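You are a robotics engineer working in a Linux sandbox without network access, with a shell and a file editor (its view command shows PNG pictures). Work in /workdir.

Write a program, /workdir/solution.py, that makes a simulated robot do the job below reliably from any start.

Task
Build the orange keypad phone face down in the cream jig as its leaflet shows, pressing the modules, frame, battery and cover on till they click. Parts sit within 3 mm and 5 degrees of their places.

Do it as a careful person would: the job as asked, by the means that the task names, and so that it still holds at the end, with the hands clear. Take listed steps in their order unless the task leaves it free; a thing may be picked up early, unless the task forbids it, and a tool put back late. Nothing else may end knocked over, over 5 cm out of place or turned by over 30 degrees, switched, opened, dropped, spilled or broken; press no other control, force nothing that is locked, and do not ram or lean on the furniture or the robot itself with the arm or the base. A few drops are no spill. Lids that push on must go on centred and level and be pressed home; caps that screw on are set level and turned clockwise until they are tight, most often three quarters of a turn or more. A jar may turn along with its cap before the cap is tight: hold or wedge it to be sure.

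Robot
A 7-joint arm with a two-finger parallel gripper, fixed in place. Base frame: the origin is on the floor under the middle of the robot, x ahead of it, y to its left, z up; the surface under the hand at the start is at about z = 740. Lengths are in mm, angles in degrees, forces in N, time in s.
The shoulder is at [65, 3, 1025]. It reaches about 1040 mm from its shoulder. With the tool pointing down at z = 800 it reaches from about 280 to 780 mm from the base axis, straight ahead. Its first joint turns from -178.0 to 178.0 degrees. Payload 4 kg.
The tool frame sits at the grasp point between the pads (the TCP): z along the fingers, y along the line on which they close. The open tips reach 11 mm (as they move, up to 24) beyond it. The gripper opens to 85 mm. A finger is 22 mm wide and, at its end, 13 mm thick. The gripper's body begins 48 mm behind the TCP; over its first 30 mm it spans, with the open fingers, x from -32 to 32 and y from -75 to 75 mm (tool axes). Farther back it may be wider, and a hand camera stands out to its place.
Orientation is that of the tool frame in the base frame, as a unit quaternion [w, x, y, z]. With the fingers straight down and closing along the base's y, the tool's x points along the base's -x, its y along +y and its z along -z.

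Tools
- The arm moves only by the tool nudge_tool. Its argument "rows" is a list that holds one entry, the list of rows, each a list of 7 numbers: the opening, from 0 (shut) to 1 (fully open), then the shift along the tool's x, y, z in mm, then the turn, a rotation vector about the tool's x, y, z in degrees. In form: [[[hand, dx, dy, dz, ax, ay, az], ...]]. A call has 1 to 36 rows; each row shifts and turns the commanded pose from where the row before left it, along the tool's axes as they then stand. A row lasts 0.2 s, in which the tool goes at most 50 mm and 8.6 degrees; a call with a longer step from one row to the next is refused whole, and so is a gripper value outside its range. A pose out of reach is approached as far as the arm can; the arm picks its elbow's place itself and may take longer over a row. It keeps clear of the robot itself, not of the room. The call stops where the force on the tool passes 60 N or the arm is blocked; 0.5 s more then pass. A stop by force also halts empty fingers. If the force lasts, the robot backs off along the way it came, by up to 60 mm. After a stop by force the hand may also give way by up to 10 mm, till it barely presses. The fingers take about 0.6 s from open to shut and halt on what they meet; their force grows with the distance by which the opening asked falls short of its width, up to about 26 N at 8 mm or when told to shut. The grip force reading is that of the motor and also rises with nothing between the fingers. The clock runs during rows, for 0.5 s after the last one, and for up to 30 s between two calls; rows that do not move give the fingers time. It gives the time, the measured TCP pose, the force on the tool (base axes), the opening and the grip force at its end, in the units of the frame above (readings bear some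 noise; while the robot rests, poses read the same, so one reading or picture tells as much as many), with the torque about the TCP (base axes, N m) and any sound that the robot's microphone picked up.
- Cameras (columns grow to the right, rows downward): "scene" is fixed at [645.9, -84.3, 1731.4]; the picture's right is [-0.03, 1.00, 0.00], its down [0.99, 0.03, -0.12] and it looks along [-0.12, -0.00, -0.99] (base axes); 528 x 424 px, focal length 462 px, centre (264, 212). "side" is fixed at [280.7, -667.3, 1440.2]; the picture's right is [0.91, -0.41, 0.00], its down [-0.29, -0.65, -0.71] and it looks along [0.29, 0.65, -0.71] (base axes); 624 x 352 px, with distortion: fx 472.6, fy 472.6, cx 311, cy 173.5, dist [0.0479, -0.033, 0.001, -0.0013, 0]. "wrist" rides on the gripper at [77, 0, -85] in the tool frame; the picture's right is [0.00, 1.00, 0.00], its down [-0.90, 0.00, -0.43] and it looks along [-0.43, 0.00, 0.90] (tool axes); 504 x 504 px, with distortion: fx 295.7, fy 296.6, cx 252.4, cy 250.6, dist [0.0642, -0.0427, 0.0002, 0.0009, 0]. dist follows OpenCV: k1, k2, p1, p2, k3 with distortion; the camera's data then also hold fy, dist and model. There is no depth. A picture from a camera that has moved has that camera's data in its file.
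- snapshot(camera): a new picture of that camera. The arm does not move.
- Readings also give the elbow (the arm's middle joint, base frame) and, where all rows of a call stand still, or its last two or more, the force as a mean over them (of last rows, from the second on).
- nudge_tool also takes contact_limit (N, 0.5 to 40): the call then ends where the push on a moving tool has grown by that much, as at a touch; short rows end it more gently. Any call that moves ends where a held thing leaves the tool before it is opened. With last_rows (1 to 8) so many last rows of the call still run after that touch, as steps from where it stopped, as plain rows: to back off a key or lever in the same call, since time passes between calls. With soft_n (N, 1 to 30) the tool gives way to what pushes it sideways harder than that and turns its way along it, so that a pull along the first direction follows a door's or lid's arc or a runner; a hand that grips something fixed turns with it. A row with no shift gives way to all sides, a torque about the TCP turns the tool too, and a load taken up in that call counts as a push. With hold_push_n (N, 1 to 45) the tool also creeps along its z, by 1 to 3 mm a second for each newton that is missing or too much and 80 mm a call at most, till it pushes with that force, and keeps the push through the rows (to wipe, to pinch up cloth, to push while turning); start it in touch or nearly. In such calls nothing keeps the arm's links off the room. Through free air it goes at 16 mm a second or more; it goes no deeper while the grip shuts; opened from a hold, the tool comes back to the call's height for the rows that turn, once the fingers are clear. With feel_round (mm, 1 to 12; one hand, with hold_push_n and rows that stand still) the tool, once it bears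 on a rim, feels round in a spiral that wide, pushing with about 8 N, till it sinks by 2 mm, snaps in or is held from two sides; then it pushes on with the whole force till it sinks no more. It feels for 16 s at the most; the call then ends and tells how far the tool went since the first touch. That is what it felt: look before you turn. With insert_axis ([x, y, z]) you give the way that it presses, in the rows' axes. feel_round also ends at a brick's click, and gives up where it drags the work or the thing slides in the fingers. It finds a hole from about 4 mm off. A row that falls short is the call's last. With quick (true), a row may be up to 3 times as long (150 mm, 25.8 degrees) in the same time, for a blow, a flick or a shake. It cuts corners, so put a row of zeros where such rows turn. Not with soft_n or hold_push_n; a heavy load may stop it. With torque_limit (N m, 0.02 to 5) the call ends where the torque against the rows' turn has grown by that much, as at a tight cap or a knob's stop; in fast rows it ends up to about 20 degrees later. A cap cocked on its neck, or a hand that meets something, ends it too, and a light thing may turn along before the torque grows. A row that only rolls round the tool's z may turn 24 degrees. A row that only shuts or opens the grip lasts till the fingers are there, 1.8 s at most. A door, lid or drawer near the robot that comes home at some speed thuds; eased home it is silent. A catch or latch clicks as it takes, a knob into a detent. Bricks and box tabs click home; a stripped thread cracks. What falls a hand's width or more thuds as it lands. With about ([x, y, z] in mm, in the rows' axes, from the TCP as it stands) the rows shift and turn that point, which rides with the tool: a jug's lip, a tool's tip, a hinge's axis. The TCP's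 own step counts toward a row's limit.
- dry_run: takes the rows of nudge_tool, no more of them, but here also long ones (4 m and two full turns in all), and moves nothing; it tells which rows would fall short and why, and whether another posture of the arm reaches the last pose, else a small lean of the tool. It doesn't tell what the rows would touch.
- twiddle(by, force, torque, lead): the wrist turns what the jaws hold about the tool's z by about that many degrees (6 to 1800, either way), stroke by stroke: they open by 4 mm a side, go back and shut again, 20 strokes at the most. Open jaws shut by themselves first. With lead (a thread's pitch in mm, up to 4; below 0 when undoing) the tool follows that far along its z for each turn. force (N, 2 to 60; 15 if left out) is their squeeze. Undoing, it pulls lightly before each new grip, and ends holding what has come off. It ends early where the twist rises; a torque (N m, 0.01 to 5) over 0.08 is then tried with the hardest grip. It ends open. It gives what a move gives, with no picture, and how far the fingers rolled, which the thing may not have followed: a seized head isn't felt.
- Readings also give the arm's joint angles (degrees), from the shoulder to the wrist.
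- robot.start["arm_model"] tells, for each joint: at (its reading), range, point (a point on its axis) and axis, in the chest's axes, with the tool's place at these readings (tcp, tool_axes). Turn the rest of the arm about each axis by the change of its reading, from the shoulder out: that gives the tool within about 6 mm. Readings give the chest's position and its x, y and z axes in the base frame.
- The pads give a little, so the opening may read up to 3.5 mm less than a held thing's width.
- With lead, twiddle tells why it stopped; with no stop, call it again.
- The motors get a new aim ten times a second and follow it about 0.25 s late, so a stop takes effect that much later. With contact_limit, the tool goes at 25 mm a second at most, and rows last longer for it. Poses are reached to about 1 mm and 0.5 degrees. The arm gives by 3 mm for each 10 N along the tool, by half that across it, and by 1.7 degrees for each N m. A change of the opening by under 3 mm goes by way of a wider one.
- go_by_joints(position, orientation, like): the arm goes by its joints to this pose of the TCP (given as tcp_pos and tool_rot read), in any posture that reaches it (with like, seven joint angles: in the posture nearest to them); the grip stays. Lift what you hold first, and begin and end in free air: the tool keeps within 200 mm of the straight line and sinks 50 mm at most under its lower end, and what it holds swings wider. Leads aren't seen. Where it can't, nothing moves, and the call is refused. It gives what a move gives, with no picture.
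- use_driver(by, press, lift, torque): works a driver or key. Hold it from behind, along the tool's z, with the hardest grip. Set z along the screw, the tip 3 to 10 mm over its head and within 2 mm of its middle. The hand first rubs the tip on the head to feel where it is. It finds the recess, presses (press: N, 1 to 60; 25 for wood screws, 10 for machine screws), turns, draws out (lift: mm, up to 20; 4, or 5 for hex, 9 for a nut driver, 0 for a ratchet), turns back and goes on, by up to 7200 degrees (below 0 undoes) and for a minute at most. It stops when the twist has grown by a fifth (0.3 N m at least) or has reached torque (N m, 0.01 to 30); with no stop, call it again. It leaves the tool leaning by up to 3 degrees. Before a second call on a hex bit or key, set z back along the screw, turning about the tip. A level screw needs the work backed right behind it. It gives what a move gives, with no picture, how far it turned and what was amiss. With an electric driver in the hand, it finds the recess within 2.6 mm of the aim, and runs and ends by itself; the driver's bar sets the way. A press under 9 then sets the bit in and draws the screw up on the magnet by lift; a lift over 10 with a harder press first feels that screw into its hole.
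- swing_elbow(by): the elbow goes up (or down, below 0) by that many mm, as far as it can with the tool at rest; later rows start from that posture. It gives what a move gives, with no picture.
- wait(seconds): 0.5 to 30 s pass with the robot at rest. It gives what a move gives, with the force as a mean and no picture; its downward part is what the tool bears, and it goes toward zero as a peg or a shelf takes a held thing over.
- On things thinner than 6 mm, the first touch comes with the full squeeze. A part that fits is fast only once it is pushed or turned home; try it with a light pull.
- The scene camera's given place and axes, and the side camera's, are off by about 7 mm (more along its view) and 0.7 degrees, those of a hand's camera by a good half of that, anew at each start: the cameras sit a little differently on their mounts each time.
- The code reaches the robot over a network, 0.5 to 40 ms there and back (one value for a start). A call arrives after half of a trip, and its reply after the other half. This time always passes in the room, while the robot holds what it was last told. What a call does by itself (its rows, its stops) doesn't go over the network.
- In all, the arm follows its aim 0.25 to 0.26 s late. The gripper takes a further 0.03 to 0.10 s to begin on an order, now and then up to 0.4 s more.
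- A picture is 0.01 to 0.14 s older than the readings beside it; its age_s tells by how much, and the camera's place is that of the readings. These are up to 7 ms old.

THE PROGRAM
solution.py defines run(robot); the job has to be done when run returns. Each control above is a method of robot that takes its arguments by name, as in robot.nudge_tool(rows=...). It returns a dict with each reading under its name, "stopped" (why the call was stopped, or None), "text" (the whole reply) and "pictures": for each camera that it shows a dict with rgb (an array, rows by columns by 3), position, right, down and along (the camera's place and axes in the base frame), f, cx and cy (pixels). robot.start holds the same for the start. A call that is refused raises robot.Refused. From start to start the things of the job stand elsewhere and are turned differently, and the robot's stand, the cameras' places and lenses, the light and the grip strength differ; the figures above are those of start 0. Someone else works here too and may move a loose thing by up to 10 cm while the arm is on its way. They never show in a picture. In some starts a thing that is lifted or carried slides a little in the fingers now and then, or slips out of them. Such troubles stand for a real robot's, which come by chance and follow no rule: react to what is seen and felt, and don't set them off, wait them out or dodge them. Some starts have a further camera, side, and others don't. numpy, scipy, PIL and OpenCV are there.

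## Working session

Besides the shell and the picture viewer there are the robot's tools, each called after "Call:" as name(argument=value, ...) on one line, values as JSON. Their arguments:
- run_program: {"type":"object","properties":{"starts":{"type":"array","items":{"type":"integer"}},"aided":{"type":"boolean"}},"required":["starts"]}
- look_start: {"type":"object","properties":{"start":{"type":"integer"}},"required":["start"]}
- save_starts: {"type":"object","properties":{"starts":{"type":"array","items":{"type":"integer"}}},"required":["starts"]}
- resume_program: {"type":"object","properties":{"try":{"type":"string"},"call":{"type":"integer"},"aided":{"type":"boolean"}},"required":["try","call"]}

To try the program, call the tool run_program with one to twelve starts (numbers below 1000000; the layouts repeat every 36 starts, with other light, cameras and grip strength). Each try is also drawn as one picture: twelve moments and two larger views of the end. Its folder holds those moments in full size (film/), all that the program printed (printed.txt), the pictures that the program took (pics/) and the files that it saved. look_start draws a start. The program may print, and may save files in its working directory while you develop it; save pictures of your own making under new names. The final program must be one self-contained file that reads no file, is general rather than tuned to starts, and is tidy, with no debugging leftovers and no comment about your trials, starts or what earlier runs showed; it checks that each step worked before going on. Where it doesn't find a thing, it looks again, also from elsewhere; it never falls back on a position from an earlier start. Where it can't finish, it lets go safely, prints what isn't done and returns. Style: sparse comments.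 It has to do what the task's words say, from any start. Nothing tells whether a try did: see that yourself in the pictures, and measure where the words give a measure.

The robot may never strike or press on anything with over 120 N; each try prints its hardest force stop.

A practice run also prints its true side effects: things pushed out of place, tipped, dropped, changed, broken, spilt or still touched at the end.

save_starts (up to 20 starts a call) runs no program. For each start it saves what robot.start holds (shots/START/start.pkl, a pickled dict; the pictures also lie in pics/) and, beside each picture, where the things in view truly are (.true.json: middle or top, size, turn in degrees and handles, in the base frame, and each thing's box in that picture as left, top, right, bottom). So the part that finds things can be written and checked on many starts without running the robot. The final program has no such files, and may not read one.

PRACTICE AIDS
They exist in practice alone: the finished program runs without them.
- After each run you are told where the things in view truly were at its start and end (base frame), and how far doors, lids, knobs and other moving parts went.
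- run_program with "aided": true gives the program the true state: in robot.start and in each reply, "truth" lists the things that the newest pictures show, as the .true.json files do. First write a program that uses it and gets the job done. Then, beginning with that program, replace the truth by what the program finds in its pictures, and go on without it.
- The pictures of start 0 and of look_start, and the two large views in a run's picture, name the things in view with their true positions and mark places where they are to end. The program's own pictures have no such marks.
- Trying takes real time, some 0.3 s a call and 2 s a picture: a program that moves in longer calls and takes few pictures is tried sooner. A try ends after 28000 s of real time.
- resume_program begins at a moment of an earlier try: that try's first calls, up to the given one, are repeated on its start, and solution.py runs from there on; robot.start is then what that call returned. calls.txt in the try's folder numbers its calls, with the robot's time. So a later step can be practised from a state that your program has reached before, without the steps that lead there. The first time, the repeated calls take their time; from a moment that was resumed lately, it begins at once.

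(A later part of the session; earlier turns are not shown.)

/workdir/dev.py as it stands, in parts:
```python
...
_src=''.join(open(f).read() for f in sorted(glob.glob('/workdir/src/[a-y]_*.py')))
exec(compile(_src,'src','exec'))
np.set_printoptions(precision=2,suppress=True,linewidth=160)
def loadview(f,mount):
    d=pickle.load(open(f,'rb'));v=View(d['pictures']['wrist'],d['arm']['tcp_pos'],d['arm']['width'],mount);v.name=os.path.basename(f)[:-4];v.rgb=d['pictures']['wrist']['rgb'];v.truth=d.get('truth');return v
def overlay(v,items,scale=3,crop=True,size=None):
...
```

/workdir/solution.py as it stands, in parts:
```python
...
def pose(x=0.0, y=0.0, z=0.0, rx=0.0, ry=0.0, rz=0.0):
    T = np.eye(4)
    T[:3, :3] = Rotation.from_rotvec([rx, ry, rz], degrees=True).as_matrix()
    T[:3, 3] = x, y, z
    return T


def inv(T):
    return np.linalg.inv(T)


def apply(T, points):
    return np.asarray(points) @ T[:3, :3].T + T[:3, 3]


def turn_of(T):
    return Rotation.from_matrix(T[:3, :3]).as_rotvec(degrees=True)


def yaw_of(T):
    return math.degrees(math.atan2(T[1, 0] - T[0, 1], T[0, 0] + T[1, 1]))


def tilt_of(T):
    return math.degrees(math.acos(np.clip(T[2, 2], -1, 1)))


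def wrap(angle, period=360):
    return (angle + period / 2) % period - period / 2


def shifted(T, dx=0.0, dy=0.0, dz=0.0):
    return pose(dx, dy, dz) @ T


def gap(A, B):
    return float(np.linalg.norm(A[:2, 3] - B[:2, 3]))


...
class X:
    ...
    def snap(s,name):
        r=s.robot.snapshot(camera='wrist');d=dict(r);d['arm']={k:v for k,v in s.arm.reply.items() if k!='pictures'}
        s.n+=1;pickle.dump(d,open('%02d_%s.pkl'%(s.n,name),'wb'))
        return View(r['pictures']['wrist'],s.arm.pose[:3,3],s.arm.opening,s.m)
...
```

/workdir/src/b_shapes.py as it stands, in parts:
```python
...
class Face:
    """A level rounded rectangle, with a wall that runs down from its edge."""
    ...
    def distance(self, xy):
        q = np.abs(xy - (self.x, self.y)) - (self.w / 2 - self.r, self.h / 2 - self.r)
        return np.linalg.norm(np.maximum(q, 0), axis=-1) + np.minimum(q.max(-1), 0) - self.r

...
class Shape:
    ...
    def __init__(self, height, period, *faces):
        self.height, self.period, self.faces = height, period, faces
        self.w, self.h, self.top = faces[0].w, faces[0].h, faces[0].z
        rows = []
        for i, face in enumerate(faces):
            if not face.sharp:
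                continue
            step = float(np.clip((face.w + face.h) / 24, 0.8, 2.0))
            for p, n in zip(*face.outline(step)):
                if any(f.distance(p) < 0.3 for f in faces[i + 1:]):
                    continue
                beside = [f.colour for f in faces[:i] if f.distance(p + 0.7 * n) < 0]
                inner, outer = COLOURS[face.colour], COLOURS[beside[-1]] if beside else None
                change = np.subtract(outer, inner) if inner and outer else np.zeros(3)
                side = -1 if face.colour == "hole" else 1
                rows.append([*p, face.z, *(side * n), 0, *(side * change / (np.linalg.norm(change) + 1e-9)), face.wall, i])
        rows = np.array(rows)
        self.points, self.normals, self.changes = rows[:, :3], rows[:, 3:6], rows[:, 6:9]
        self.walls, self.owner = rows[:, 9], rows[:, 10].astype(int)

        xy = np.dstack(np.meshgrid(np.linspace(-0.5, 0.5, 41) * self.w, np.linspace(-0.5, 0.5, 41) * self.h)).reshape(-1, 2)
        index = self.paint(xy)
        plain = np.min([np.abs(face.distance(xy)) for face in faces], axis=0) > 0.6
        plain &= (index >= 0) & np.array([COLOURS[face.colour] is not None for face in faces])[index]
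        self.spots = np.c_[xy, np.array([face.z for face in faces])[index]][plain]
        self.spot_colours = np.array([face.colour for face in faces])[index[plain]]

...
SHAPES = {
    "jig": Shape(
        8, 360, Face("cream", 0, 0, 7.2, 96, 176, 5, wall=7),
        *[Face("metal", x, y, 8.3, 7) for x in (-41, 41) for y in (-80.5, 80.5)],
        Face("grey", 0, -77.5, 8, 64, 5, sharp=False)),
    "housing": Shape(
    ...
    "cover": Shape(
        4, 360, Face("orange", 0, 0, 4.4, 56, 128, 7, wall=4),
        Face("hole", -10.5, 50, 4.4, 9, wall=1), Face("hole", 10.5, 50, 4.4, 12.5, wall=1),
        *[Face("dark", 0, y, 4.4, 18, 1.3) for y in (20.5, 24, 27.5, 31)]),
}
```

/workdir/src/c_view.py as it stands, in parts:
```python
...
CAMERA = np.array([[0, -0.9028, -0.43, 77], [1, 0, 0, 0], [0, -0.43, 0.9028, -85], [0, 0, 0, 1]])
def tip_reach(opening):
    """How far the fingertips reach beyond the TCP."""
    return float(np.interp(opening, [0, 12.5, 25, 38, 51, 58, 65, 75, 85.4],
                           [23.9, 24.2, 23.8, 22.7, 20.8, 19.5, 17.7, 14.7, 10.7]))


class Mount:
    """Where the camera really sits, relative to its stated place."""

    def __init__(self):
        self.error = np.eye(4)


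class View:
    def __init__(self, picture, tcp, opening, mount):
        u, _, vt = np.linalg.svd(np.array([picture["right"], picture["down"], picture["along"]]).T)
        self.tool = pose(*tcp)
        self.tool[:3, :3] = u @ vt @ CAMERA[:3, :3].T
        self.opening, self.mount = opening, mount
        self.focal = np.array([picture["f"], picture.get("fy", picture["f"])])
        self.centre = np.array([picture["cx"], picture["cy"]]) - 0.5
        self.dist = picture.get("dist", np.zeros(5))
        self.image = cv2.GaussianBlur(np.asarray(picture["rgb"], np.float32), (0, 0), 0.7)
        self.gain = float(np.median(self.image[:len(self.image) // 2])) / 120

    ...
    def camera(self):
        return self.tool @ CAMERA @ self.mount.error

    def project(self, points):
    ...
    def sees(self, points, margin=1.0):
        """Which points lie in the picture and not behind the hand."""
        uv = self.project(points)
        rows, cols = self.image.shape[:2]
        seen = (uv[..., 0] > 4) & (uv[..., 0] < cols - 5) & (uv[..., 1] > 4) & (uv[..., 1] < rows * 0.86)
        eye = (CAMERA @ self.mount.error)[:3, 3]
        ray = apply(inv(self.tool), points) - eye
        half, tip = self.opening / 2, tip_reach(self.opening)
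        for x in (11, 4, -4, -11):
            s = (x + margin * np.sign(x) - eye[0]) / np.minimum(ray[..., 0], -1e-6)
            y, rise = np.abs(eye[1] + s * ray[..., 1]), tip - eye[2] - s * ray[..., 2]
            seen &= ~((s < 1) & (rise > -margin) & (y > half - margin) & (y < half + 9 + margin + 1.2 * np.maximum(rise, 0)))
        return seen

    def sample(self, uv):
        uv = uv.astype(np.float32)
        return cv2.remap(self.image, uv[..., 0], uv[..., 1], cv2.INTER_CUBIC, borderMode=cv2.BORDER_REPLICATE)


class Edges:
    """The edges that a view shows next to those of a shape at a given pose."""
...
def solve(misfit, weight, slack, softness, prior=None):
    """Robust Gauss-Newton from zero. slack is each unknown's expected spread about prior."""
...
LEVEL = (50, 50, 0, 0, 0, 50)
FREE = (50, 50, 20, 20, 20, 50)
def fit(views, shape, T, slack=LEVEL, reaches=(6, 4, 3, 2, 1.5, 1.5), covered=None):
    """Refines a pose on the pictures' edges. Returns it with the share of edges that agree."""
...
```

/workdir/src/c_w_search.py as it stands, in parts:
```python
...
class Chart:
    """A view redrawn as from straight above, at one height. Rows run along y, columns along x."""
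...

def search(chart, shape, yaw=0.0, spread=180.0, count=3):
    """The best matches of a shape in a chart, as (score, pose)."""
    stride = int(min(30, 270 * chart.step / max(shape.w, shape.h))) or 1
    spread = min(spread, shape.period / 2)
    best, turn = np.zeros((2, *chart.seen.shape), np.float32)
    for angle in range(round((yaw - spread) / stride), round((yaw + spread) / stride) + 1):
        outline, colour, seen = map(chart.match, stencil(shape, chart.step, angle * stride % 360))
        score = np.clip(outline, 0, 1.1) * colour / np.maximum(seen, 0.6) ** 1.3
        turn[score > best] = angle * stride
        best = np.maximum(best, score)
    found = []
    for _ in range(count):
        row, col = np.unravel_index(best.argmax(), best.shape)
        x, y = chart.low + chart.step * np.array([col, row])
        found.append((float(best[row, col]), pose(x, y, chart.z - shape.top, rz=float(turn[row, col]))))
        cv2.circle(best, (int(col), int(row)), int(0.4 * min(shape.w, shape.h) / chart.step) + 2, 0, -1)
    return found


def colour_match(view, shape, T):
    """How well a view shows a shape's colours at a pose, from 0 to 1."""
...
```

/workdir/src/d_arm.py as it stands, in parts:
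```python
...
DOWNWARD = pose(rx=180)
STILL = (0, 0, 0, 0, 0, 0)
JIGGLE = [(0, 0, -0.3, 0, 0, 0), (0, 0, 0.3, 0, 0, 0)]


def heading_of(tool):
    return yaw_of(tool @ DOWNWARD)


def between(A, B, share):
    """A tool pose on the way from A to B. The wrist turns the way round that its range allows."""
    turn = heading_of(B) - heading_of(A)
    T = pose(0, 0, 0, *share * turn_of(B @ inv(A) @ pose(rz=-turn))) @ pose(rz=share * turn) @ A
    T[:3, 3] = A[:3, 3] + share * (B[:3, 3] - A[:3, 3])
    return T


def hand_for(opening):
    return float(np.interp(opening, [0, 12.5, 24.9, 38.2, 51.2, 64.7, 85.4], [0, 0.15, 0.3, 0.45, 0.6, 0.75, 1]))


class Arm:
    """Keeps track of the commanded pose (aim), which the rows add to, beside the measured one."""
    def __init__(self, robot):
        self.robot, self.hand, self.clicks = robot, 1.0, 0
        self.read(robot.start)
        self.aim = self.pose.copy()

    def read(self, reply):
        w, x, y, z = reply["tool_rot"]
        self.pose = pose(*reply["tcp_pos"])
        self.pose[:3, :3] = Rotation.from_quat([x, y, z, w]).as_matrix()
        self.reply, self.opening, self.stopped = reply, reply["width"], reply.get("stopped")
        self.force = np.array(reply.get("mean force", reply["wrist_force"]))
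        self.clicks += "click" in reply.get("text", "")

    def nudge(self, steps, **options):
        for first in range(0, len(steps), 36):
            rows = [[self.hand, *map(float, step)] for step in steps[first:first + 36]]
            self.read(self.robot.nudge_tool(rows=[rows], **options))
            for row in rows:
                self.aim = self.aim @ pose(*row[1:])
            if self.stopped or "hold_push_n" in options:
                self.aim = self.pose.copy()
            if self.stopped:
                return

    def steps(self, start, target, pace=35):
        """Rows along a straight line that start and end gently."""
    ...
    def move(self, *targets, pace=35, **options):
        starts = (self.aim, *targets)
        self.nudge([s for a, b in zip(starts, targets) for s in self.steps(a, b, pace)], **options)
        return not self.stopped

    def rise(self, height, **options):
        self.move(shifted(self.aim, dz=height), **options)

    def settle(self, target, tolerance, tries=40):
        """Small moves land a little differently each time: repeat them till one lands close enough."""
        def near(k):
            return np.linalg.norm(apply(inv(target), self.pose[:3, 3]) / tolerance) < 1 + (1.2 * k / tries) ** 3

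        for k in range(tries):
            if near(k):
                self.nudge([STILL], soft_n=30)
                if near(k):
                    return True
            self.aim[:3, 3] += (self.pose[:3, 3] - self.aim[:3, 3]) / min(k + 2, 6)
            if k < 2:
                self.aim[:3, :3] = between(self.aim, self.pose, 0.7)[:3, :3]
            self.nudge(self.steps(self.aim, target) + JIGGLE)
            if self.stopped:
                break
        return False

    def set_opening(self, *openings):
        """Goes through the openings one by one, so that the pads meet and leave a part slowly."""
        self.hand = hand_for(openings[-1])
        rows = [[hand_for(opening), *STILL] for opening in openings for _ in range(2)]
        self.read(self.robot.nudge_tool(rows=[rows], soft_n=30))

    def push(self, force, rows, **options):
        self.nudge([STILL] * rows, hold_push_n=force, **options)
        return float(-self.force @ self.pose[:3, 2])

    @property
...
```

View /workdir/v/o.png

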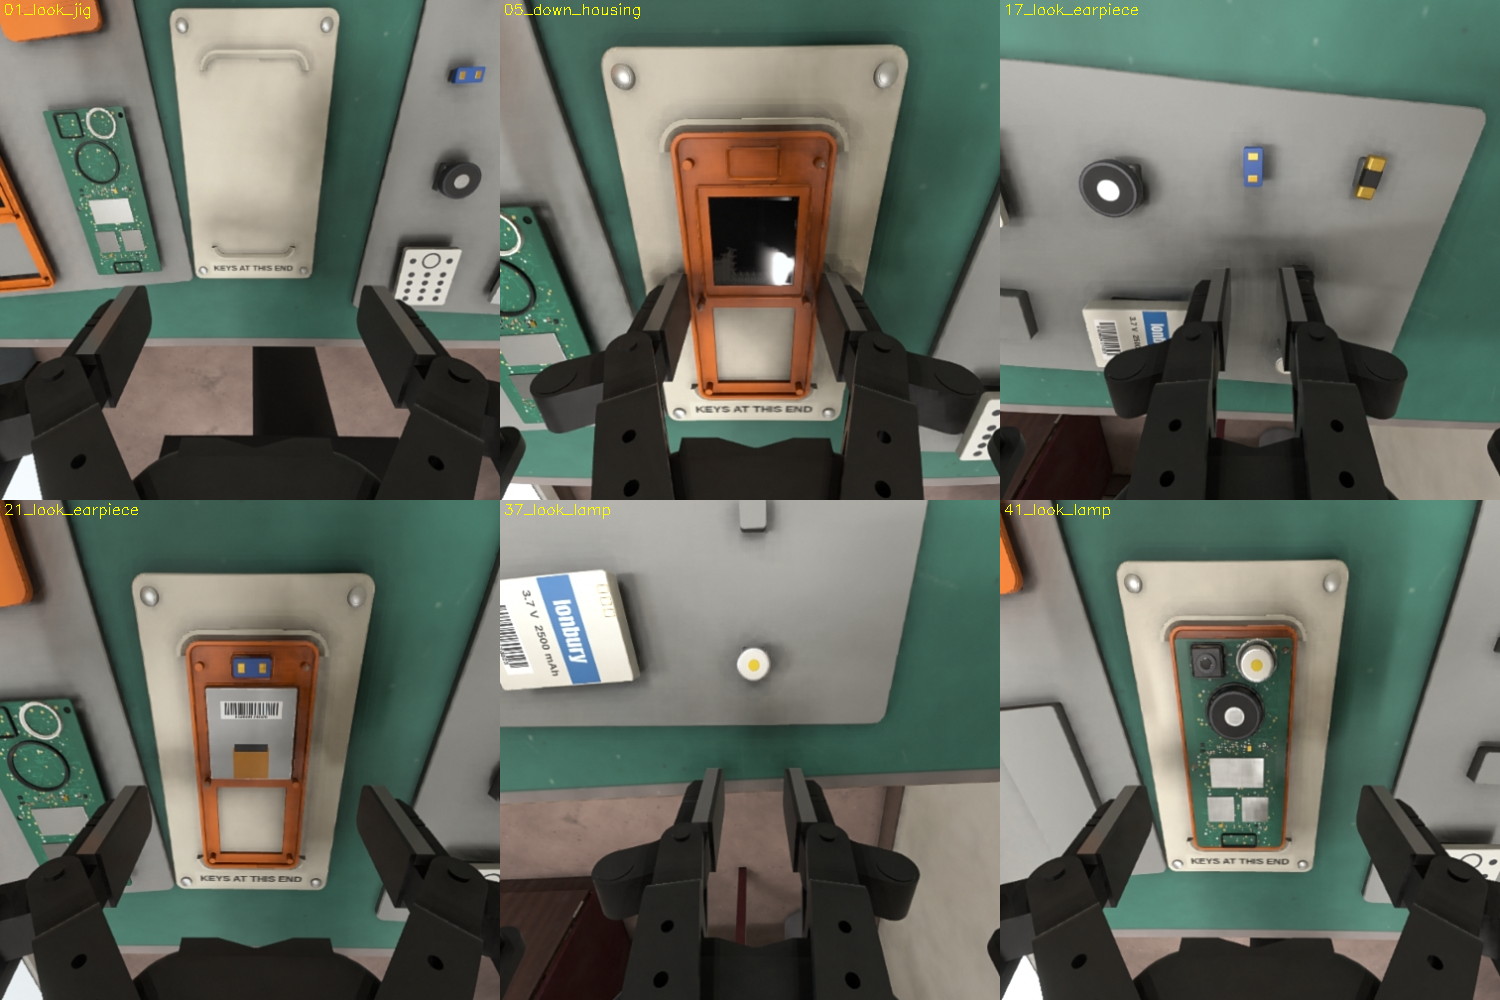

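```bash
cd /workdir; python - <<'E'
import re
p='src/b_shapes.py';s=open(p).read()
s=s.replace('''        4, 360, Face("orange", 0, 0, 4.4, 56, 128, 7, wall=4),
        Face("hole", -10.5, 50, 4.4, 9, wall=1), Face("hole", 10.5, 50, 4.4, 12.5, wall=1),
        *[Face("dark", 0, y, 4.4, 18, 1.3) for y in (20.5, 24, 27.5, 31)]),''','''        4, 360, Face("orange", 0, 0, 3.8, 56, 128, 7, wall=4),
        Face("hole", -10.5, 50, 3.8, 9, wall=1), Face("hole", 10.5, 50, 3.8, 12.5, wall=1),
        *[Face("dark", 0, y, 3.8, 18, 1.3) for y in (20.5, 24, 27.5, 31)]),''')
s=s.replace('''        self.w, self.h, self.top = faces[0].w, faces[0].h, faces[0].z
''','''        self.w, self.h, self.top, self.distance = faces[0].w, faces[0].h, faces[0].z, faces[0].distance
        self.corners = np.array([(x * self.w / 2, y * self.h / 2, 0) for x in (-1, 1) for y in (-1, 1)])
        self.small, self.long = self.h < 30, self.h > 100
''')
open(p,'w').write(s)

p='src/c_view.py';s=open(p).read()
s=s.replace('''class Mount:
    """Where the camera really sits, relative to its stated place."""

    def __init__(self):
        self.error = np.eye(4)
''','''class Mount:
    """Where the camera really sits on the tool."""

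    def __init__(self):
        self.place = CAMERA
''')
s=s.replace("return self.tool @ CAMERA @ self.mount.error","return self.tool @ self.mount.place")
s=s.replace("eye = (CAMERA @ self.mount.error)[:3, 3]","eye = self.mount.place[:3, 3]")
s=s.replace('''        self.opening, self.mount = opening, mount
''','''        self.opening, self.mount, self.charts = opening, mount, {}
''')
open(p,'w').write(s)

p='src/c_w_search.py';s=open(p).read()
s=s.replace('''def search(chart, shape, yaw=0.0, spread=180.0, count=3):
    """The best matches of a shape in a chart, as (score, pose)."""
    stride = int(min(30, 270 * chart.step / max(shape.w, shape.h))) or 1
    spread = min(spread, shape.period / 2)
''','''def search(chart, shape, yaw, count):
    """The best matches of a shape in a chart, as (score, pose). Among turns that look alike, that nearest to yaw."""
    stride = int(min(30, 270 * chart.step / max(shape.w, shape.h))) or 1
    spread = shape.period / 2
''')
s=s.replace('''        found.append((float(best[row, col]), pose(x, y, chart.z - shape.top, rz=float(turn[row, col]))))
''','''        angle = float(turn[row, col]) if shape.period else yaw
        found.append((float(best[row, col]), pose(x, y, chart.z - shape.top, rz=angle)))
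''')
s+='''

def slack_for(shape):
    return (50, 50, 20, 0, 0, 50) if shape.small else FREE


def sightings(view, shape, z, yaw=0.0, centre=None, count=2):
    """Where a view may show a shape whose top is at about z, as (merit, pose), the best first."""
    step = 1.0 if shape.small else 3.0 if shape.long else 2.0
    if centre is not None:
        chart = Chart(view, z, step, centre, 0.6 * max(shape.w, shape.h) + 25)
    elif (step, z) in view.charts:
        chart = view.charts[step, z]
    else:
        chart = view.charts[step, z] = Chart(view, z, step)
    reach = float(np.clip(1.6 * step * view.focal[0] / (view.camera[2, 3] - z), 4, 10))
    found = []
    for score, T in search(chart, shape, yaw, count):
        if score > 0.1:
            T, agree = fit([view], shape, T, slack_for(shape) if centre is not None or shape.long else LEVEL,
                           (reach, 0.7 * reach, 3, 2))
            found.append((math.sqrt(score * agree * colour_match(view, shape, T)), T))
    return sorted(found, key=lambda item: -item[0])


def triangulate(views, poses, shape):
    """The pose on which the sightings of several views meet."""
    normal, total = np.zeros((3, 3)), np.zeros(3)
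    for view, T in zip(views, poses):
        ray = apply(T, (0, 0, shape.top)) - view.camera[:3, 3]
        across = np.eye(3) - np.outer(ray, ray) / (ray @ ray)
        normal, total = normal + across, total + across @ view.camera[:3, 3]
    return shifted(poses[0], *np.linalg.solve(normal, total) - apply(poses[0], (0, 0, shape.top)))


def adjust(mount, poses, edges, softness):
    """Improves the camera's place and the poses of level things together, from edges in several views."""
    place, names = mount.place, list(poses)

    def moved(x):
        mount.place = place @ pose(*x[:6])
        return {name: poses[name] @ pose(*row[:3], rz=row[3]) for name, row in zip(names, x[6:].reshape(-1, 4))}

    def misfit(x):
        now = moved(x)
        return np.concatenate([e.misfit(now[name]) for name, e in edges])

    weight = np.concatenate([e.weight for _, e in edges])
    return moved(solve(misfit, weight, (8, 8, 8, 1, 1, 1) + (20,) * 4 * len(names), softness))
'''
open(p,'w').write(s)

p='src/d_arm.py';s=open(p).read()
s=s.replace('''JIGGLE = [(0, 0, -0.3, 0, 0, 0), (0, 0, 0.3, 0, 0, 0)]
''','''JIGGLE = [(0, 0, -0.3, 0, 0, 0), (0, 0, 0.3, 0, 0, 0)]
SHOULDER, ARM_LENGTH, WRIST_LENGTH = np.array([60, 0, 1025]), 720, 310


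class Mishap(Exception):
    """A step went wrong and may be tried again."""


class Unfinished(Exception):
    """The job cannot go on."""
''')
s=s.replace('''def between(A, B, share):''','''def azimuth(point):
    return math.degrees(math.atan2(point[1] - SHOULDER[1], point[0] - SHOULDER[0]))


def overreach(tool):
    return max(0.0, np.linalg.norm(apply(tool, (0, 0, -WRIST_LENGTH)) - SHOULDER) - ARM_LENGTH)


def strain(tool):
    return overreach(tool) + max(0.0, abs(heading_of(tool) - azimuth(tool[:3, 3])) - 125) / 4


def vantage(point, height, heading, ahead, aside=0.0):
    """A tool pose that has the camera over a point, leaning towards the robot where reach demands it."""
    tool = pose(*point, rz=heading) @ pose(ahead, aside, height) @ DOWNWARD @ pose(*-CAMERA[:3, 3])
    pivot = pose(*point, rz=azimuth(point))
    for _ in range(25):
        if overreach(tool):
            tool = pivot @ pose(ry=-1) @ inv(pivot) @ tool
    return tool


def between(A, B, share):''')
s=s.replace("self.robot, self.hand, self.clicks = robot, 1.0, 0","self.robot, self.hand, self.snaps = robot, 1.0, 0")
s=s.replace('''        self.clicks += "click" in reply.get("text", "")
''','''        heard = reply.get("text", "").partition("heard:")[2].split("\\n")[0]
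        self.snaps += "snap" in heard or "click" in heard
        note_reply(self, reply)  #D

    def face_forward(self):
        """Takes up a plain posture, with the camera on the far side of the hand."""
        self.read(self.robot.go_by_joints(position=[450, 40, 990], orientation=[0, 1, 0, 0], like=[5, 15, 0, 85, 0, 80, -5]))
        self.aim = self.pose.copy()
''')
s=s.replace('''            if self.stopped or "hold_push_n" in options:
                self.aim = self.pose.copy()
''','''            astray = np.linalg.norm(self.aim[:3, 3] - self.pose[:3, 3]) > 5
            if self.stopped or astray or "hold_push_n" in options:
                self.aim = self.pose.copy()
''')
s=s.replace('''        self.nudge([s for a, b in zip(starts, targets) for s in self.steps(a, b, pace)], **options)
        return not self.stopped

    def rise(self, height, **options):
        self.move(shifted(self.aim, dz=height), **options)
''','''        self.nudge([s for a, b in zip(starts, targets) for s in self.steps(a, b, pace)], **options)
        if self.stopped:
            raise Mishap(f"the arm stopped: {self.stopped}")

    def withdraw(self, distance):
        """Backs away along the fingers, slowly at first."""
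        self.move(self.aim @ pose(z=-4), soft_n=30, pace=2)
        self.move(self.aim @ pose(z=4 - distance), pace=8)
''')
s=s.replace('''                if near(k):
                    return True
''','''                if near(k):
                    return
''')
s=s.replace('''            if self.stopped:
                break
        return False
''','''            if self.stopped:
                raise Mishap(f"the arm stopped: {self.stopped}")
''')
s=s.replace('''    def push(self, force, rows, **options):
        self.nudge([STILL] * rows, hold_push_n=force, **options)
        return float(-self.force @ self.pose[:3, 2])
''','''    def push(self, force, calls=3, **options):
        """Creeps along the fingers till they push with that force."""
        for _ in range(calls):
            self.nudge([STILL] * 6, hold_push_n=force, **options)
            if -self.force @ self.pose[:3, 2] > 0.7 * force:
                return True
        return False

    def ease(self):
        self.nudge([STILL] * 10, hold_push_n=1)
        self.move(self.aim @ pose(z=-0.5), soft_n=30)
''')
open(p,'w').write(s)
E
cat > src/e_parts.py <<'E'


# ---------------------------------------------------------------- how each part is handled

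JIG_HEIGHT, NEST_HEIGHT, CARRY_HEIGHT = 8, 12, 36
FINGER = [(x, y) for x in (-11, -5, 0, 5, 11) for y in (0, 6, 12.5)] + [(-6, 18.5), (0, 18.5), (6, 18.5)]


class Grip:
    """The pads close across a width, with their tips at x, y, z of the part."""

    def __init__(self, turn, x, y, z, width, lean, final):
        self.tool = pose(x, y, z, rz=90 + turn) @ pose(ry=-lean) @ pose(z=tip_reach(width)) @ DOWNWARD
        self.width, self.final = width, final
        self.label = (turn, x, y, z, width, lean, final)  #D


class Part:
    """
    seat: its place in the phone. tips: the fingertips' height on it. hover: the height over its seat at
    which it is still free. proud: how far above its seat it is when the fingers meet the phone.
    spot: a flat place to press on. spare: the part whose vacated nest serves for a change of grip.
    """

    def __init__(self, seat, tips, hover, turn=0, offset=(0, 0), proud=0.0, snaps=False, spot=None, spare=None):
        self.seat, self.tips, self.hover, self.turn, self.offset = pose(*seat), tips, hover, turn, offset
        self.proud, self.snaps, self.spot, self.spare = proud, snaps, spot, spare


PARTS = {
    "housing": Part((0, 0, 0), 1.0, 5.5),
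    "keypad": Part((0, -31.6, 0), 2.5, 4.5, proud=2.0, spot=(0, 0, 6.1)),
    "display": Part((0, 22.2, 2), 1.0, 4.0, proud=1.3, spot=(0, 0, 4.1)),
    "earpiece": Part((0, 54, 2), 1.5, 4.0, turn=90, proud=2.6, spot=(0, 0, 4.2), spare="keypad"),
    "board": Part((0, 0, 6.8), -1.2, 5.0, spot=(0, -7, 2.3)),
    "speaker": Part((0, 26.6, 7.9), 2.0, 3.5, snaps=True, spot=(0, 0, 6.8), spare="keypad"),
    "buzzer": Part((0, -52.8, 7.8), 2.0, 3.5, snaps=True, spot=(0, 0, 5.1), spare="keypad"),
    "camera": Part((-10.5, 50.1, 7.8), 2.6, 3.5, offset=(0, 2), snaps=True, spot=(0, 0, 8.1), spare="keypad"),
    "lamp": Part((10.5, 50.1, 7.8), 2.8, 3.5, turn=-55, offset=(3.3, 2.3), snaps=True, spot=(0, 0, 8.3), spare="keypad"),
    "frame": Part((0, 0, 5), 6.0, 7.0, snaps=True, spot=(0, 25, 12.2), spare="housing"),
    "battery": Part((0, -17, 10.5), 6.0, 8.0, proud=0.9, snaps=True, spot=(0, 0, 9.1)),
    "cover": Part((0, 0, 17.9), 1.0, 4.5, snaps=True, spot=(0, 0, 3.8), spare="housing"),
}
# The frame's nest, as seen from the other nests of its tray.
FRAME_NEST = {"housing": pose(0, 160), "board": pose(rz=2) @ pose(-90, 160), "cover": pose(-90, 0)}


def grips_for(name, on_nest):
    """All the ways to take a part, as (cost, grip). With a final grip it can go straight to its seat."""
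    part, shape = PARTS[name], SHAPES[name]
    ways = [(0, part.turn, *part.offset, shape.h if part.turn == 90 else shape.w, True)]
    if shape.long:
        ways += [(abs(y) / 20 + turn / 180, turn, 0, y, shape.w, not turn and name in ("frame", "cover"))
                 for y in (-38, -20, 0, 20, 38) for turn in (0, 180)]
    else:
        ways += [(1, turn, 0, 0, shape.h if turn % 180 and shape.period else shape.w, False)
                 for turn in range(-180, 180, 90 if shape.period else 30)]
    if name == "frame":
        ways += [(3, turn, 0, -54.7, 18.5, False) for turn in (-90, 90)]
        ways += [(5, turn, x, -10, 7.5, False) for x in (-24.2, 24.2) for turn in (0, 180)]
    for cost, turn, x, y, width, final in ways:
        for lean in (0, -4, 4, -8, 8, -12, 12):
            tips = part.tips if on_nest else max(part.tips, 0.3 + 0.2 * abs(lean))
            yield cost + abs(lean) / 3, Grip(turn, x, y, tips, width, lean, final and not lean and tips == part.tips)
E
cat > src/f_job.py <<'E'


# ---------------------------------------------------------------- finding things

LANDMARKS = ("keypad", "display", "battery")
SURVEY = [(520, 40, 5), (520, 310, 5), (680, 310, 12), (680, 40, 12), (680, -230, 12), (520, -230, 5)]


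class Bench:
    """Knows where the things are, and moves the hand about to look at them."""

    def __init__(self, robot):
        self.robot, self.arm, self.mount = robot, Arm(robot), Mount()
        self.table = 740.0
        self.where, self.nests, self.fitted = {}, {}, []
        self.held = self.grip = self.hold = self.phone = None

    def aloft(self, tool):
        """The pose, raised where needed so that the fingers and their load clear everything on the table."""
        reach = tip_reach(85 * self.arm.hand)
        points = np.array([(x, y * (43 * self.arm.hand + 13), reach) for x in (-11, 11) for y in (-1, 1)])
        if self.held:
            points = np.vstack([points, apply(self.hold, SHAPES[self.held].corners)])
        return shifted(tool, dz=max(0.0, self.table + CARRY_HEIGHT - apply(tool, points)[:, 2].min()))

    def travel(self, target):
        self.arm.move(self.aloft(self.arm.aim), self.aloft(target), target, pace=25 if self.held else 35)

    def snapshot(self):
        picture = self.robot.snapshot(camera="wrist")["pictures"]["wrist"]
        note_picture(self, picture)  #D
        return View(picture, self.arm.pose[:3, 3], self.arm.opening, self.mount)

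    def view_from(self, tool):
        self.arm.hand = 1.0
        self.travel(self.aloft(tool))
        return self.snapshot()

    def look(self, shape, T, aside=0.0, height=None):
        point = apply(T, (0, 0, shape.top))
        point[2] = max(point[2], self.table + 14)
        height = height or max(125, 1.15 * shape.h + 5)
        return self.view_from(vantage(point, height, azimuth(point) / 2, 0.22 * height, aside))

    def survey(self, dx=0.0, dy=0.0):
        return [self.view_from(pose(x + dx, y + dy, self.table + 330, ry=-pitch) @ DOWNWARD @ pose(*-CAMERA[:3, 3]))
                for x, y, pitch in SURVEY]

    def candidates(self, name, views, near=None):
        """Where the views may show a thing, the likeliest first. Look-alikes far from `near` count for less."""
        found = []
        for view in views:
            for merit, T in sightings(view, SHAPES[name], self.table + 16, 0.0 if near is None else yaw_of(near)):
                if merit > 0.2:
                    found.append((merit / (1 + (0 if near is None else gap(T, near) / 250) ** 4), T))
        found.sort(key=lambda item: -item[0])
        distinct = [item for i, item in enumerate(found) if all(gap(item[1], T) > 15 for _, T in found[:i])]
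        note("  cand", name, [(round(m, 2), S(T)) for m, T in distinct[:2]])  #D
        return [T for _, T in distinct[:3]]

    def guesses(self, name):
        """Places to look for a thing: where it last was, then what ever wider searches turn up."""
        shape, last = SHAPES[name], self.where.get(name)
        if last is not None:
            yield last
            yield from self.candidates(name, [self.look(shape, last, aside, 230) for aside in (-60, 60)], last)
        for dx, dy in ((0, 0), (-50, -70), (-30, 70)):
            yield from self.candidates(name, self.survey(dx, dy), last)

    def measure(self, name, guess):
        """A thing's pose from two close views, or None if it isn't there."""
        shape, views, poses = SHAPES[name], [], []
        for aside in (0, -55 if guess[1, 3] > 0 else 55):
            views.append(self.look(shape, guess, aside))
            top = apply(guess, (0, 0, shape.top))
            found = sightings(views[-1], shape, top[2], yaw_of(guess), top)
            note("  sight", name, [(round(m, 2), S(T)) for m, T in found])  #D
            if not found or found[0][0] < 0.25:
                return None
            guess = found[0][1]
            poses.append(guess)
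        T, agree = fit(views, shape, triangulate(views, poses, shape), slack_for(shape), (4, 3, 2, 1.5, 1.5))
        note("  stereo", name, S(T), round(agree, 2))  #D
        floor = self.table if name == "jig" else self.table + NEST_HEIGHT
        if abs(T[2, 3] - floor) < 2 and tilt_of(T) < 2.5 or name == "jig":
            T, agree = fit(views, shape, pose(*T[:2, 3], floor, rz=yaw_of(T)), LEVEL, (3, 2, 1.5, 1.5))
        colour = max(colour_match(view, shape, T) for view in views)
        note("  measured", name, S(T), round(agree, 2), round(colour, 2))  #D
        return T if agree > 0.4 and colour > 0.3 and -5 < T[2, 3] - self.table < 40 else None

    def locate(self, name):
        for guess in self.guesses(name):
            T = self.measure(name, guess)
            if T is not None:
                self.where[name] = T
                if name in self.nests and gap(T, self.nests[name]) < 5 and self.on_nest(T):
                    self.nests[name] = T
                return T
        raise Unfinished(f"the {name} is nowhere to be seen")

    def on_nest(self, T):
        return abs(T[2, 3] - self.table - NEST_HEIGHT) < 0.5 and tilt_of(T) < 1

    def correct_height(self, dz):
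        """The camera, and so all that it has seen, is higher by dz than was thought."""
        self.mount.place = pose(z=-dz) @ self.mount.place
        for poses in (self.where, self.nests):
            poses.update({name: shifted(T, dz=dz) for name, T in poses.items()})

    def calibrate(self, tray):
        """Works out where the camera sits by viewing the same parts with the hand turned different ways."""
        point, heading = tray[:3, 3], yaw_of(tray) + 90
        views = [self.view_from(vantage(point, height, heading + turn, ahead))
                 for height, turn, ahead in ((160, -80, 35), (160, 80, 35), (140, 0, 10), (230, 0, 140))]
        poses = {name: self.where[name] for name in LANDMARKS if name in self.where}
        edges = []
        for name, guess in poses.items():
            top = apply(guess, (0, 0, SHAPES[name].top))
            for view in views:
                for merit, T in sightings(view, SHAPES[name], top[2], centre=top, count=1):
                    if merit > 0.3:
                        edges.append((name, Edges(view, SHAPES[name], T, 2)))
        if len({e.view for _, e in edges}) < len(views):
            return None
        for softness in (50, 15, 4, 2):
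            poses = adjust(self.mount, poses, edges, softness)
        for reach in (3, 2, 1.5):
            edges = [(name, Edges(e.view, SHAPES[name], poses[name], reach)) for name, e in edges]
            poses = adjust(self.mount, poses, edges, 0.6 * reach)
        agree = np.concatenate([(np.abs(e.misfit(poses[name])) < 0.8) & (e.weight > 0) for name, e in edges]).mean()
        self.where.update(poses)
        self.correct_height(self.table + NEST_HEIGHT - np.median([poses[name][2, 3] for name in dict(edges)]))
        note("calibrated", (inv(CAMERA) @ self.mount.place)[:3, 3], turn_of(inv(CAMERA) @ self.mount.place), round(agree, 2), len(edges), [S(self.where[n]) for n in poses])  #D
        return views if agree > 0.6 else None

    def take_stock(self):
        for dx, dy in ((0, 0), (-50, -70), (-30, 70)):
            self.mount.place, views = CAMERA, self.survey(dx, dy)
            self.where = {name: T for name in LANDMARKS for T in self.candidates(name, views)[:1]}
            if len(self.where) < 2:
                continue
            tray = pose(*np.mean([T[:3, 3] for T in self.where.values()], axis=0), rz=yaw_of(sum(self.where.values())))
            closer = self.calibrate(tray)
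            if closer:
                break
        else:
            raise Unfinished("the tray of modules is nowhere to be seen")
        tray = pose(*tray[:3, 3], rz=yaw_of(sum(self.where.values())) - 1)
        for view in views:
            view.charts.clear()
        for name, shape in SHAPES.items():
            if name not in self.where:
                for T in self.candidates(name, views + closer[-1:], tray @ pose(y=80) if shape.small else None)[:1]:
                    self.where[name] = fit(views, shape, T, FREE, (3, 2, 1.5))[0] if shape.long else T
        for name in FRAME_NEST:
            if name not in self.where:
                self.locate(name)
        self.nests = {name: pose(*T[:2, 3], self.table + NEST_HEIGHT, rz=yaw_of(T)) for name, T in self.where.items()}
        places = [self.nests[name] @ offset for name, offset in FRAME_NEST.items()]
        self.nests["frame"] = min(places, key=lambda A: sum(gap(A, B) for B in places))
        self.nests.pop("jig", None)
        note("stock", {n: S(T) for n, T in self.where.items()}, "nest", [S(T) for T in places])  #D

    def hidden_by(self, names):
        def covered(points, view):
            hidden = np.zeros(len(points), bool)
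            for name in names:
                own, eye = apply(inv(self.where[name]), points), apply(inv(self.where[name]), view.camera[:3, 3])
                for z in (0, SHAPES[name].top):
                    share = np.clip((z - own[:, 2:]) / (eye[2] - own[:, 2:]), 0, 1)
                    hidden |= SHAPES[name].distance((own + share * (eye - own))[:, :2]) < 0.8
            return hidden
        return covered
E
cat > src/g_build.py <<'E'


# ---------------------------------------------------------------- building the phone

class Builder(Bench):
    def crowding(self, name, tool, width):
        """A cost for fingers that come near other things, and for a low hand beyond the trays."""
        fingers = apply(tool, [(x, side * (width / 2 + y), tip_reach(width)) for x, y in FINGER for side in (-1, 1)])
        things = [(SHAPES[other], T, 0, SHAPES[other].height) for other, T in self.where.items() if other != name]
        things += [(SHAPES[other], T, 3, 0) for other, T in self.nests.items()]
        cost = 0.0
        for shape, T, inset, height in things:
            own = apply(inv(T), fingers)
            cost += 3 * max(0.0, 2 - np.maximum(shape.distance(own[:, :2]) + inset, own[:, 2] - height).min())
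        trays = cv2.convexHull(np.float32([p[:2] for shape, T, _, _ in things for p in apply(T, shape.corners)]))
        hand = [(x, y * (49 + 0.35 * width), -48) for x in (-32, 32) for y in (-1, 1)] + [(95, 0, -70)]
        beyond = [max(0.0, -cv2.pointPolygonTest(trays, (x, y), True) - 40) * np.clip((self.table + 90 - z) / 20, 0, 1)
                  for x, y, z in apply(tool, hand)]
        return cost + max(beyond) / 5

    def rest_for(self, name):
        return self.nests[PARTS[name].spare if PARTS[name].spare in self.fitted else name]

    def choose_grip(self, name, to_seat, failed):
        T = self.where[name]

        def cost(base, grip):
            final = to_seat and grip.final
            goal = self.phone @ PARTS[name].seat if final else self.rest_for(name)
            tried = sum(np.allclose(grip.tool[:2], other.tool[:2], atol=3) and grip.width == other.width
                        and grip.tool[0, 0] * other.tool[0, 0] + grip.tool[1, 0] * other.tool[1, 0] > 0.9 for other in failed)
            return (base + 4 * (not final) + 3 * tried + strain(T @ grip.tool) + strain(goal @ grip.tool)
                    + self.crowding(name, T @ grip.tool, grip.width))

        best = min(grips_for(name, self.on_nest(T)), key=lambda item: cost(*item))
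        note("  grip", best[1].label, round(cost(*best), 1))  #D
        return best[1]

    def holding(self):
        return self.arm.opening > self.grip.width - 3.5

    def pick(self, name, grip):
        arm, shape, T = self.arm, SHAPES[name], self.where[name]
        arm.hand = hand_for(grip.width + 11)
        self.travel(T @ grip.tool @ pose(z=-shape.height - 6))
        seen, agree = fit([self.snapshot()], shape, T, (50, 50, 0, 0, 0, 0 if shape.small else 50), (4, 3, 2, 1.5))
        note("  before", S(inv(T) @ seen), round(agree, 2))  #D
        if agree < 0.4 or gap(seen, T) > 2:
            raise Mishap(f"the {name} is no longer where it was")
        T = self.where[name] = shifted(T, *(seen[:3, 3] - T[:3, 3]) / 2)
        target = T @ grip.tool
        arm.move(target @ pose(z=-1), pace=2.5, contact_limit=3)
        arm.settle(target, (1.0, 0.7, 0.4))
        arm.set_opening(*(max(0, grip.width + extra) for extra in (2, -1.5, -5, -9)))
        off = inv(target) @ arm.pose
        self.held, self.grip = name, grip
        self.hold = inv(grip.tool @ pose(off[0, 3], 0, off[2, 3], ry=turn_of(off)[1]))
        note("  shut", arm.opening, arm.force, off[:3, 3])  #D
        if not self.holding() or arm.opening > grip.width + 2:
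            self.release()
            raise Mishap(f"the grip on the {name} missed")
        arm.withdraw(12)
        if not self.holding():
            raise Mishap(f"the {name} slipped out")

    def release(self):
        """Opens the fingers a little, where they are, and draws them off."""
        arm, name, width = self.arm, self.held, max(self.arm.opening, self.grip.width)
        if self.holding():
            self.where[name] = arm.pose @ self.hold
        arm.set_opening(width - 2.5, width + 1, width + 4.5)
        self.held = None
        arm.withdraw(SHAPES[name].height + 6)

    def set_down(self):
        target = self.rest_for(self.held) @ inv(self.hold)
        self.travel(shifted(target, dz=10))
        self.arm.move(shifted(target, dz=4), pace=2.5, contact_limit=3)
        self.arm.push(2.5, calls=5)
        note("  down", S(inv(self.rest_for(self.held)) @ self.arm.pose @ self.hold), self.arm.opening)  #D
        self.arm.ease()
        self.release()

    def let_go(self):
        """Frees the hand after a mishap."""
        for _ in range(3):
            try:
                if self.held and not self.holding():
                    self.where[self.held] = pose(*(self.arm.pose @ self.hold)[:2, 3], self.table + NEST_HEIGHT,
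                                                 rz=yaw_of(self.where[self.held]))
                    self.held = None
                self.arm.withdraw(12)
                if self.held:
                    self.set_down()
                return
            except Mishap as why:
                print(why)
        if self.held:
            self.arm.push(2.5, calls=8)
            self.release()

    def check_hold(self, name):
        """Measures how the part sits between the pads."""
        shape, view = SHAPES[name], self.snapshot()
        expected = view.tool @ self.hold
        T, agree = fit([view], shape, expected, (50, 50, 0, 0, 0, 0 if shape.small else 50))
        slid = gap(T, expected) > (1.2 if shape.small else 2.5)
        note("  hold", S(inv(expected) @ T), round(agree, 2), self.arm.opening)  #D
        if not shape.small:
            off = inv(T) @ fit([view], shape, T, FREE)[0]
            slid |= tilt_of(off) > 2.5 or abs(off[2, 3]) > 1.3
            note("  hold free", S(off))  #D
        if slid or agree < 0.45 or not self.holding():
            raise Mishap(f"the {name} has slid in the fingers")
        self.hold = inv(view.tool) @ T

    def insert(self, name):
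        arm, part, snaps = self.arm, PARTS[name], self.arm.snaps
        seat = self.phone @ part.seat
        self.travel(shifted(seat @ inv(self.hold), dz=part.hover + 7))
        self.check_hold(name)
        for dx, dy in ((0, -0.3), (0, 0.4), (0, -1), (0.7, -0.3), (-0.7, -0.3), (0, 1.1), (0, -1.7)):
            over = seat @ pose(dx, dy, part.hover) @ inv(self.hold)
            arm.move(over, pace=4)
            arm.settle(over, (0.3, 0.3, 1.0))
            note("  hover", S(inv(seat) @ arm.pose @ self.hold))  #D
            arm.push(3)
            note("  push3", S(inv(seat) @ arm.pose @ self.hold), arm.force)  #D
            arm.push(6)
            note("  push6", S(inv(seat) @ arm.pose @ self.hold), arm.force, arm.snaps - snaps)  #D
            home = arm.snaps > snaps or (inv(seat) @ arm.pose @ self.hold)[2, 3] < part.proud + 0.5
            arm.ease()
            if not self.holding():
                raise Mishap(f"the {name} slipped out")
            if home:
                self.release()
                return
            arm.move(arm.aim @ pose(z=-3), soft_n=30, pace=2)
        raise Mishap(f"the {name} does not go in")

    def press(self, name, forces):
        """Presses on a part with shut fingers, no harder than it takes to snap. Tells how high it then stands."""
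        arm, snaps = self.arm, self.arm.snaps
        spot = self.phone @ PARTS[name].seat @ pose(*PARTS[name].spot, rz=90)
        arm.hand = 0.0
        self.travel(spot @ pose(z=tip_reach(0) + 5) @ DOWNWARD)
        for force in forces:
            arm.push(force)
            height = arm.tips - spot[2, 3]
            note("  press", force, round(height, 2), arm.force, arm.snaps - snaps)  #D
            if arm.snaps > snaps:
                break
        arm.ease()
        arm.withdraw(10)
        return height

    def inspect(self, name):
        """Looks whether a part lies on its seat, and brings the phone's pose up to date."""
        view = self.look(SHAPES["housing"], self.phone @ pose(z=PARTS[name].seat[2, 3]))
        seat = self.phone @ PARTS[name].seat
        T, agree = fit([view], SHAPES[name], seat, LEVEL, (4, 3, 2, 1.5, 1.5))
        turned = abs(wrap(yaw_of(T) - yaw_of(seat)))
        note("  inspect", S(inv(seat) @ T), round(agree, 2), round(colour_match(view, SHAPES[name], T), 2))  #D
        if agree < 0.4 or gap(T, seat) > 2 or turned > (6 if SHAPES[name].small else 2.5):
            return False
        self.where[name] = T
        order = self.fitted + [name]
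        base = [other for other in order if SHAPES[other].long][-1]
        T, agree = fit([view], SHAPES[base], self.phone @ PARTS[base].seat, LEVEL, (3, 2, 1.5, 1.5),
                       self.hidden_by(order[order.index(base) + 1:]))
        note("  base", base, S(inv(self.phone @ PARTS[base].seat) @ T), round(agree, 2))  #D
        if agree > 0.5:
            self.phone = T @ inv(PARTS[base].seat)
        return True

    def secure(self, name, snaps):
        """Makes sure that a part which has been let go on its seat is home."""
        part = PARTS[name]
        seen = self.inspect(name)
        if part.snaps and self.arm.snaps > snaps:
            return True
        if not seen or not part.spot:
            return seen
        height = self.press(name, (4, 8, 14, 22, 30) if part.snaps else (4,))
        home = self.arm.snaps > snaps if part.snaps else height < 0.6
        return self.inspect(name) and home or part.snaps and home

    def clear_jig(self):
        """The frame has been left lying about: it goes on its own nest before the work begins."""
        failed = []
        for _ in range(8):
            try:
                T = self.locate("frame")
                if gap(T, self.nests["frame"]) < 6 and abs(wrap(yaw_of(T) - yaw_of(self.nests["frame"]))) < 8:
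                    return
                failed.append(self.choose_grip("frame", False, failed))
                self.pick("frame", failed[-1])
                self.set_down()
                failed.pop()
            except Mishap as why:
                print(why)
                self.let_go()
        raise Unfinished("the frame could not be moved out of the way")

    def find_seat(self):
        """Measures the jig by sight, and its height by touch."""
        arm, jig = self.arm, self.locate("jig")
        view = self.snapshot()

        def darkness(y):
            lines = [[(x, y + dy, JIG_HEIGHT) for x in range(-28, 29)] for dy in (0, 6.5 * np.sign(y))]
            label, margin = view.sample(view.project(apply(jig, lines))).mean(axis=(1, 2))
            return 1 - label / margin

        note("  label", round(darkness(-77.5), 2), round(darkness(77.5), 2))  #D
        if darkness(77.5) > darkness(-77.5):
            self.where["jig"] = jig = jig @ pose(rz=180)
        arm.hand = 0.0
        self.travel(jig @ pose(z=JIG_HEIGHT + tip_reach(0) + 8, rz=90) @ DOWNWARD)
        if not arm.push(3, calls=4):
            raise Unfinished("the jig was not felt where it was seen")
        dz = arm.tips + 0.1 - self.table - JIG_HEIGHT
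        note("  touch", round(dz, 2))  #D
        arm.withdraw(10)
        self.correct_height(dz)
        self.table += dz
        self.phone = self.where["jig"] @ pose(z=JIG_HEIGHT)

    def fit_part(self, name):
        failed = []
        for _ in range(10):
            try:
                T, snaps = self.locate(name), self.arm.snaps
                if gap(T, self.phone @ PARTS[name].seat) < 2 and self.secure(name, snaps):
                    return
                grip = self.choose_grip(name, True, failed)
                failed.append(grip)
                self.pick(name, grip)
                failed.clear()
                if not grip.final:
                    self.set_down()
                    continue
                self.insert(name)
                if self.secure(name, snaps):
                    return
                print(f"the {name} is not home yet")
            except Mishap as why:
                print(why)
                self.let_go()
        raise Unfinished(f"the {name} could not be fitted")

    def build(self):
        self.arm.face_forward()
        self.take_stock()
        self.clear_jig()
        self.find_seat()
        for name in PARTS:
            note("==", name)  #D
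            self.fit_part(name)
            self.fitted.append(name)

    def stand_clear(self):
        if self.held:
            self.let_go()
        self.arm.move(shifted(self.arm.aim, dz=max(0.0, self.table + 150 - self.arm.pose[2, 3])))


def run(robot):
    builder = Builder(robot)
    try:
        builder.build()
    except (Mishap, Unfinished, robot.Refused) as why:
        print(f"Stopped: {why}. Not fitted: {', '.join(name for name in PARTS if name not in builder.fitted)}.")
    else:
        print("The phone is built.")
    try:
        builder.stand_clear()
    except (Mishap, robot.Refused) as why:
        print(f"The hand could not be raised: {why}")
E
cat > src/z_dev.py <<'E'


import pickle, builtins
np.set_printoptions(precision=2, suppress=True, linewidth=200)
_D = {"n": 0, "calls": 0, "clock": 0, "truth": None}
_KNOWN = {'clock','tcp_pos','tool_rot','wrist_force','mean force','torque','width','grasp_force','joint angles','elbow',"joints allow a turn about the tool's z of",'chest position','chest axes'}
def S(T): return '(%.2f %.2f %.2f | %.1f %.1f %.2f)' % (*T[:3, 3], *turn_of(pose(rz=-yaw_of(T)) @ T)[:2], yaw_of(T))
def note(*a):
    with open("log.txt", "a") as f: builtins.print("%4d p%03d" % (_D["calls"], _D["n"]), *a, file=f)
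def print(*a):
    note("PRINT", *a); builtins.print(*a)
def note_reply(arm, reply):
    _D["calls"] += reply.get("clock", 0) > 0
    extra = [l for l in reply.get("text", "").split("\n") if l.split(":")[0] not in _KNOWN]
    if extra and _D["calls"]: note("    !", extra, reply.get("stopped"), arm.pose[:3, 3], arm.opening)
def note_picture(bench, picture):
    _D["n"] += 1; _D["calls"] += 1
    pickle.dump({"pictures": {"wrist": picture}, "arm": {"tcp_pos": bench.arm.pose[:3, 3], "width": bench.arm.opening}, "place": bench.mount.place}, open("%03d.pkl" % _D["n"], "wb"))
E
cat > mk.py <<'E'
import glob,sys
final='final' in sys.argv
s=''.join(open(f).read() for f in sorted(glob.glob('/workdir/src/[a-y]_*.py')))
if final: s=''.join(l for l in s.splitlines(True) if not l.rstrip().endswith('#D'))
else: s+=open('/workdir/src/z_dev.py').read()
for f in sys.argv[1:]:
    if f!='final': s+='\n\n'+open(f).read()
open('/workdir/solution.py','w').write(s);compile(s,'s','exec');print(len(s.splitlines()),'lines')
E
python mk.py; python -m pyflakes solution.py 2>&1 | head
```

```text
1178 lines
python3.13: No module named pyflakes
```

```bash
cd /workdir; python - <<'E'
p='src/f_job.py';s=open(p).read()
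s=s.replace('''        picture = self.robot.snapshot(camera="wrist")["pictures"]["wrist"]
        note_picture(self, picture)  #D
        return View(picture, self.arm.pose[:3, 3], self.arm.opening, self.mount)
''','''        reply = self.robot.snapshot(camera="wrist")
        note_picture(self, reply)  #D
        return View(reply["pictures"]["wrist"], self.arm.pose[:3, 3], self.arm.opening, self.mount)
''')
open(p,'w').write(s)
p='src/z_dev.py';s=open(p).read()
s=s.replace("def note_picture(bench, picture):","def note_picture(bench, reply):\n    picture = reply['pictures']['wrist']").replace('"place": bench.mount.place}','"place": bench.mount.place, "truth": reply.get("truth")}')
open(p,'w').write(s)
s=open('dev.py').read()
s=s.replace("exec(compile(_src,'src','exec'))","exec(compile(_src,'src','exec'))\nexec(open('/workdir/src/z_dev.py').read())\nprint=note=builtins.print")
s=s.replace("def loadview(f,mount):\n    d=pickle.load(open(f,'rb'));","def loadview(f,mount=None):\n    d=pickle.load(open(f,'rb'))\n    if mount is None: mount=Mount();mount.place=d['place']\n    ")
open('dev.py','w').write(s)
E
python mk.py
```

```text
1179 lines
```

Call:
run_program(starts=[0], aided=true)

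```text
start 0: the program ran to its end; ended at 1115 s after 687 calls; force stops 0; side effects: none; picture: runs/016_start0/film.png
truly, at the start (base frame, mm): front housing middle [508.0, 110.0, 757.0], turned -82.0 degrees; rubber keypad middle [484.0, -231.0, 755.0], turned -91.0 degrees; display module middle [478.0, -310.0, 754.0], turned -98.0 degrees; earpiece middle [619.0, -225.0, 754.0], turned -89.0 degrees; main board middle [521.0, 21.0, 754.0], turned -84.0 degrees; round loudspeaker middle [558.0, -236.0, 755.0], turned -94.0 degrees; camera block middle [645.0, -282.0, 756.0], turned -88.0 degrees; torch lamp middle [642.0, -334.0, 756.0], turned -94.0 degrees; buzzer motor middle [669.0, -229.0, 755.0], turned -99.0 degrees; middle frame middle [592.0, -94.0, 757.0], turned -38.0 degrees; block battery middle [563.0, -316.0, 757.0], turned -90.0 degrees; battery cover middle [679.0, 43.0, 754.0], turned -82.0 degrees; shell board middle [594.0, 77.0, 746.0], turned -82.0 degrees; module board middle [576.0, -277.0, 746.0], turned -94.0 degrees; push button middle [505.0, 255.0, 757.0], turned -90.0 degrees
truly, at the end (base frame, mm): front housing middle [565.0, -116.0, 753.0], turned -90.0 degrees; rubber keypad middle [533.0, -116.0, 751.0], turned -90.0 degrees; display module middle [587.0, -116.0, 752.0], turned -90.0 degrees; earpiece middle [619.0, -116.0, 752.0], turned -90.0 degrees; main board middle [564.0, -116.0, 756.0], turned -90.0 degrees; round loudspeaker middle [591.0, -116.0, 759.0], turned -89.0 degrees; camera block middle [614.0, -105.0, 760.0], turned -89.0 degrees; torch lamp middle [614.0, -126.0, 760.0], turned -90.0 degrees; buzzer motor middle [511.0, -116.0, 759.0], turned 90.0 degrees; middle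 frame middle [565.0, -116.0, 760.0], turned -89.0 degrees; block battery middle [547.0, -115.0, 763.0], turned -89.0 degrees; battery cover middle [565.0, -116.0, 767.0], turned -89.0 degrees; module board middle [576.0, -277.0, 746.0], turned -94.0 degrees; shell board middle [594.0, 77.0, 746.0], turned -82.0 degrees; keypad phone leaflet middle [912.0, -124.0, 873.0], turned -97.0 degrees; push button middle [505.0, 255.0, 757.0], turned -90.0 degrees
the housing has slid in the fingers
the earpiece is no longer where it was
the grip on the cover missed
The phone is built.
```

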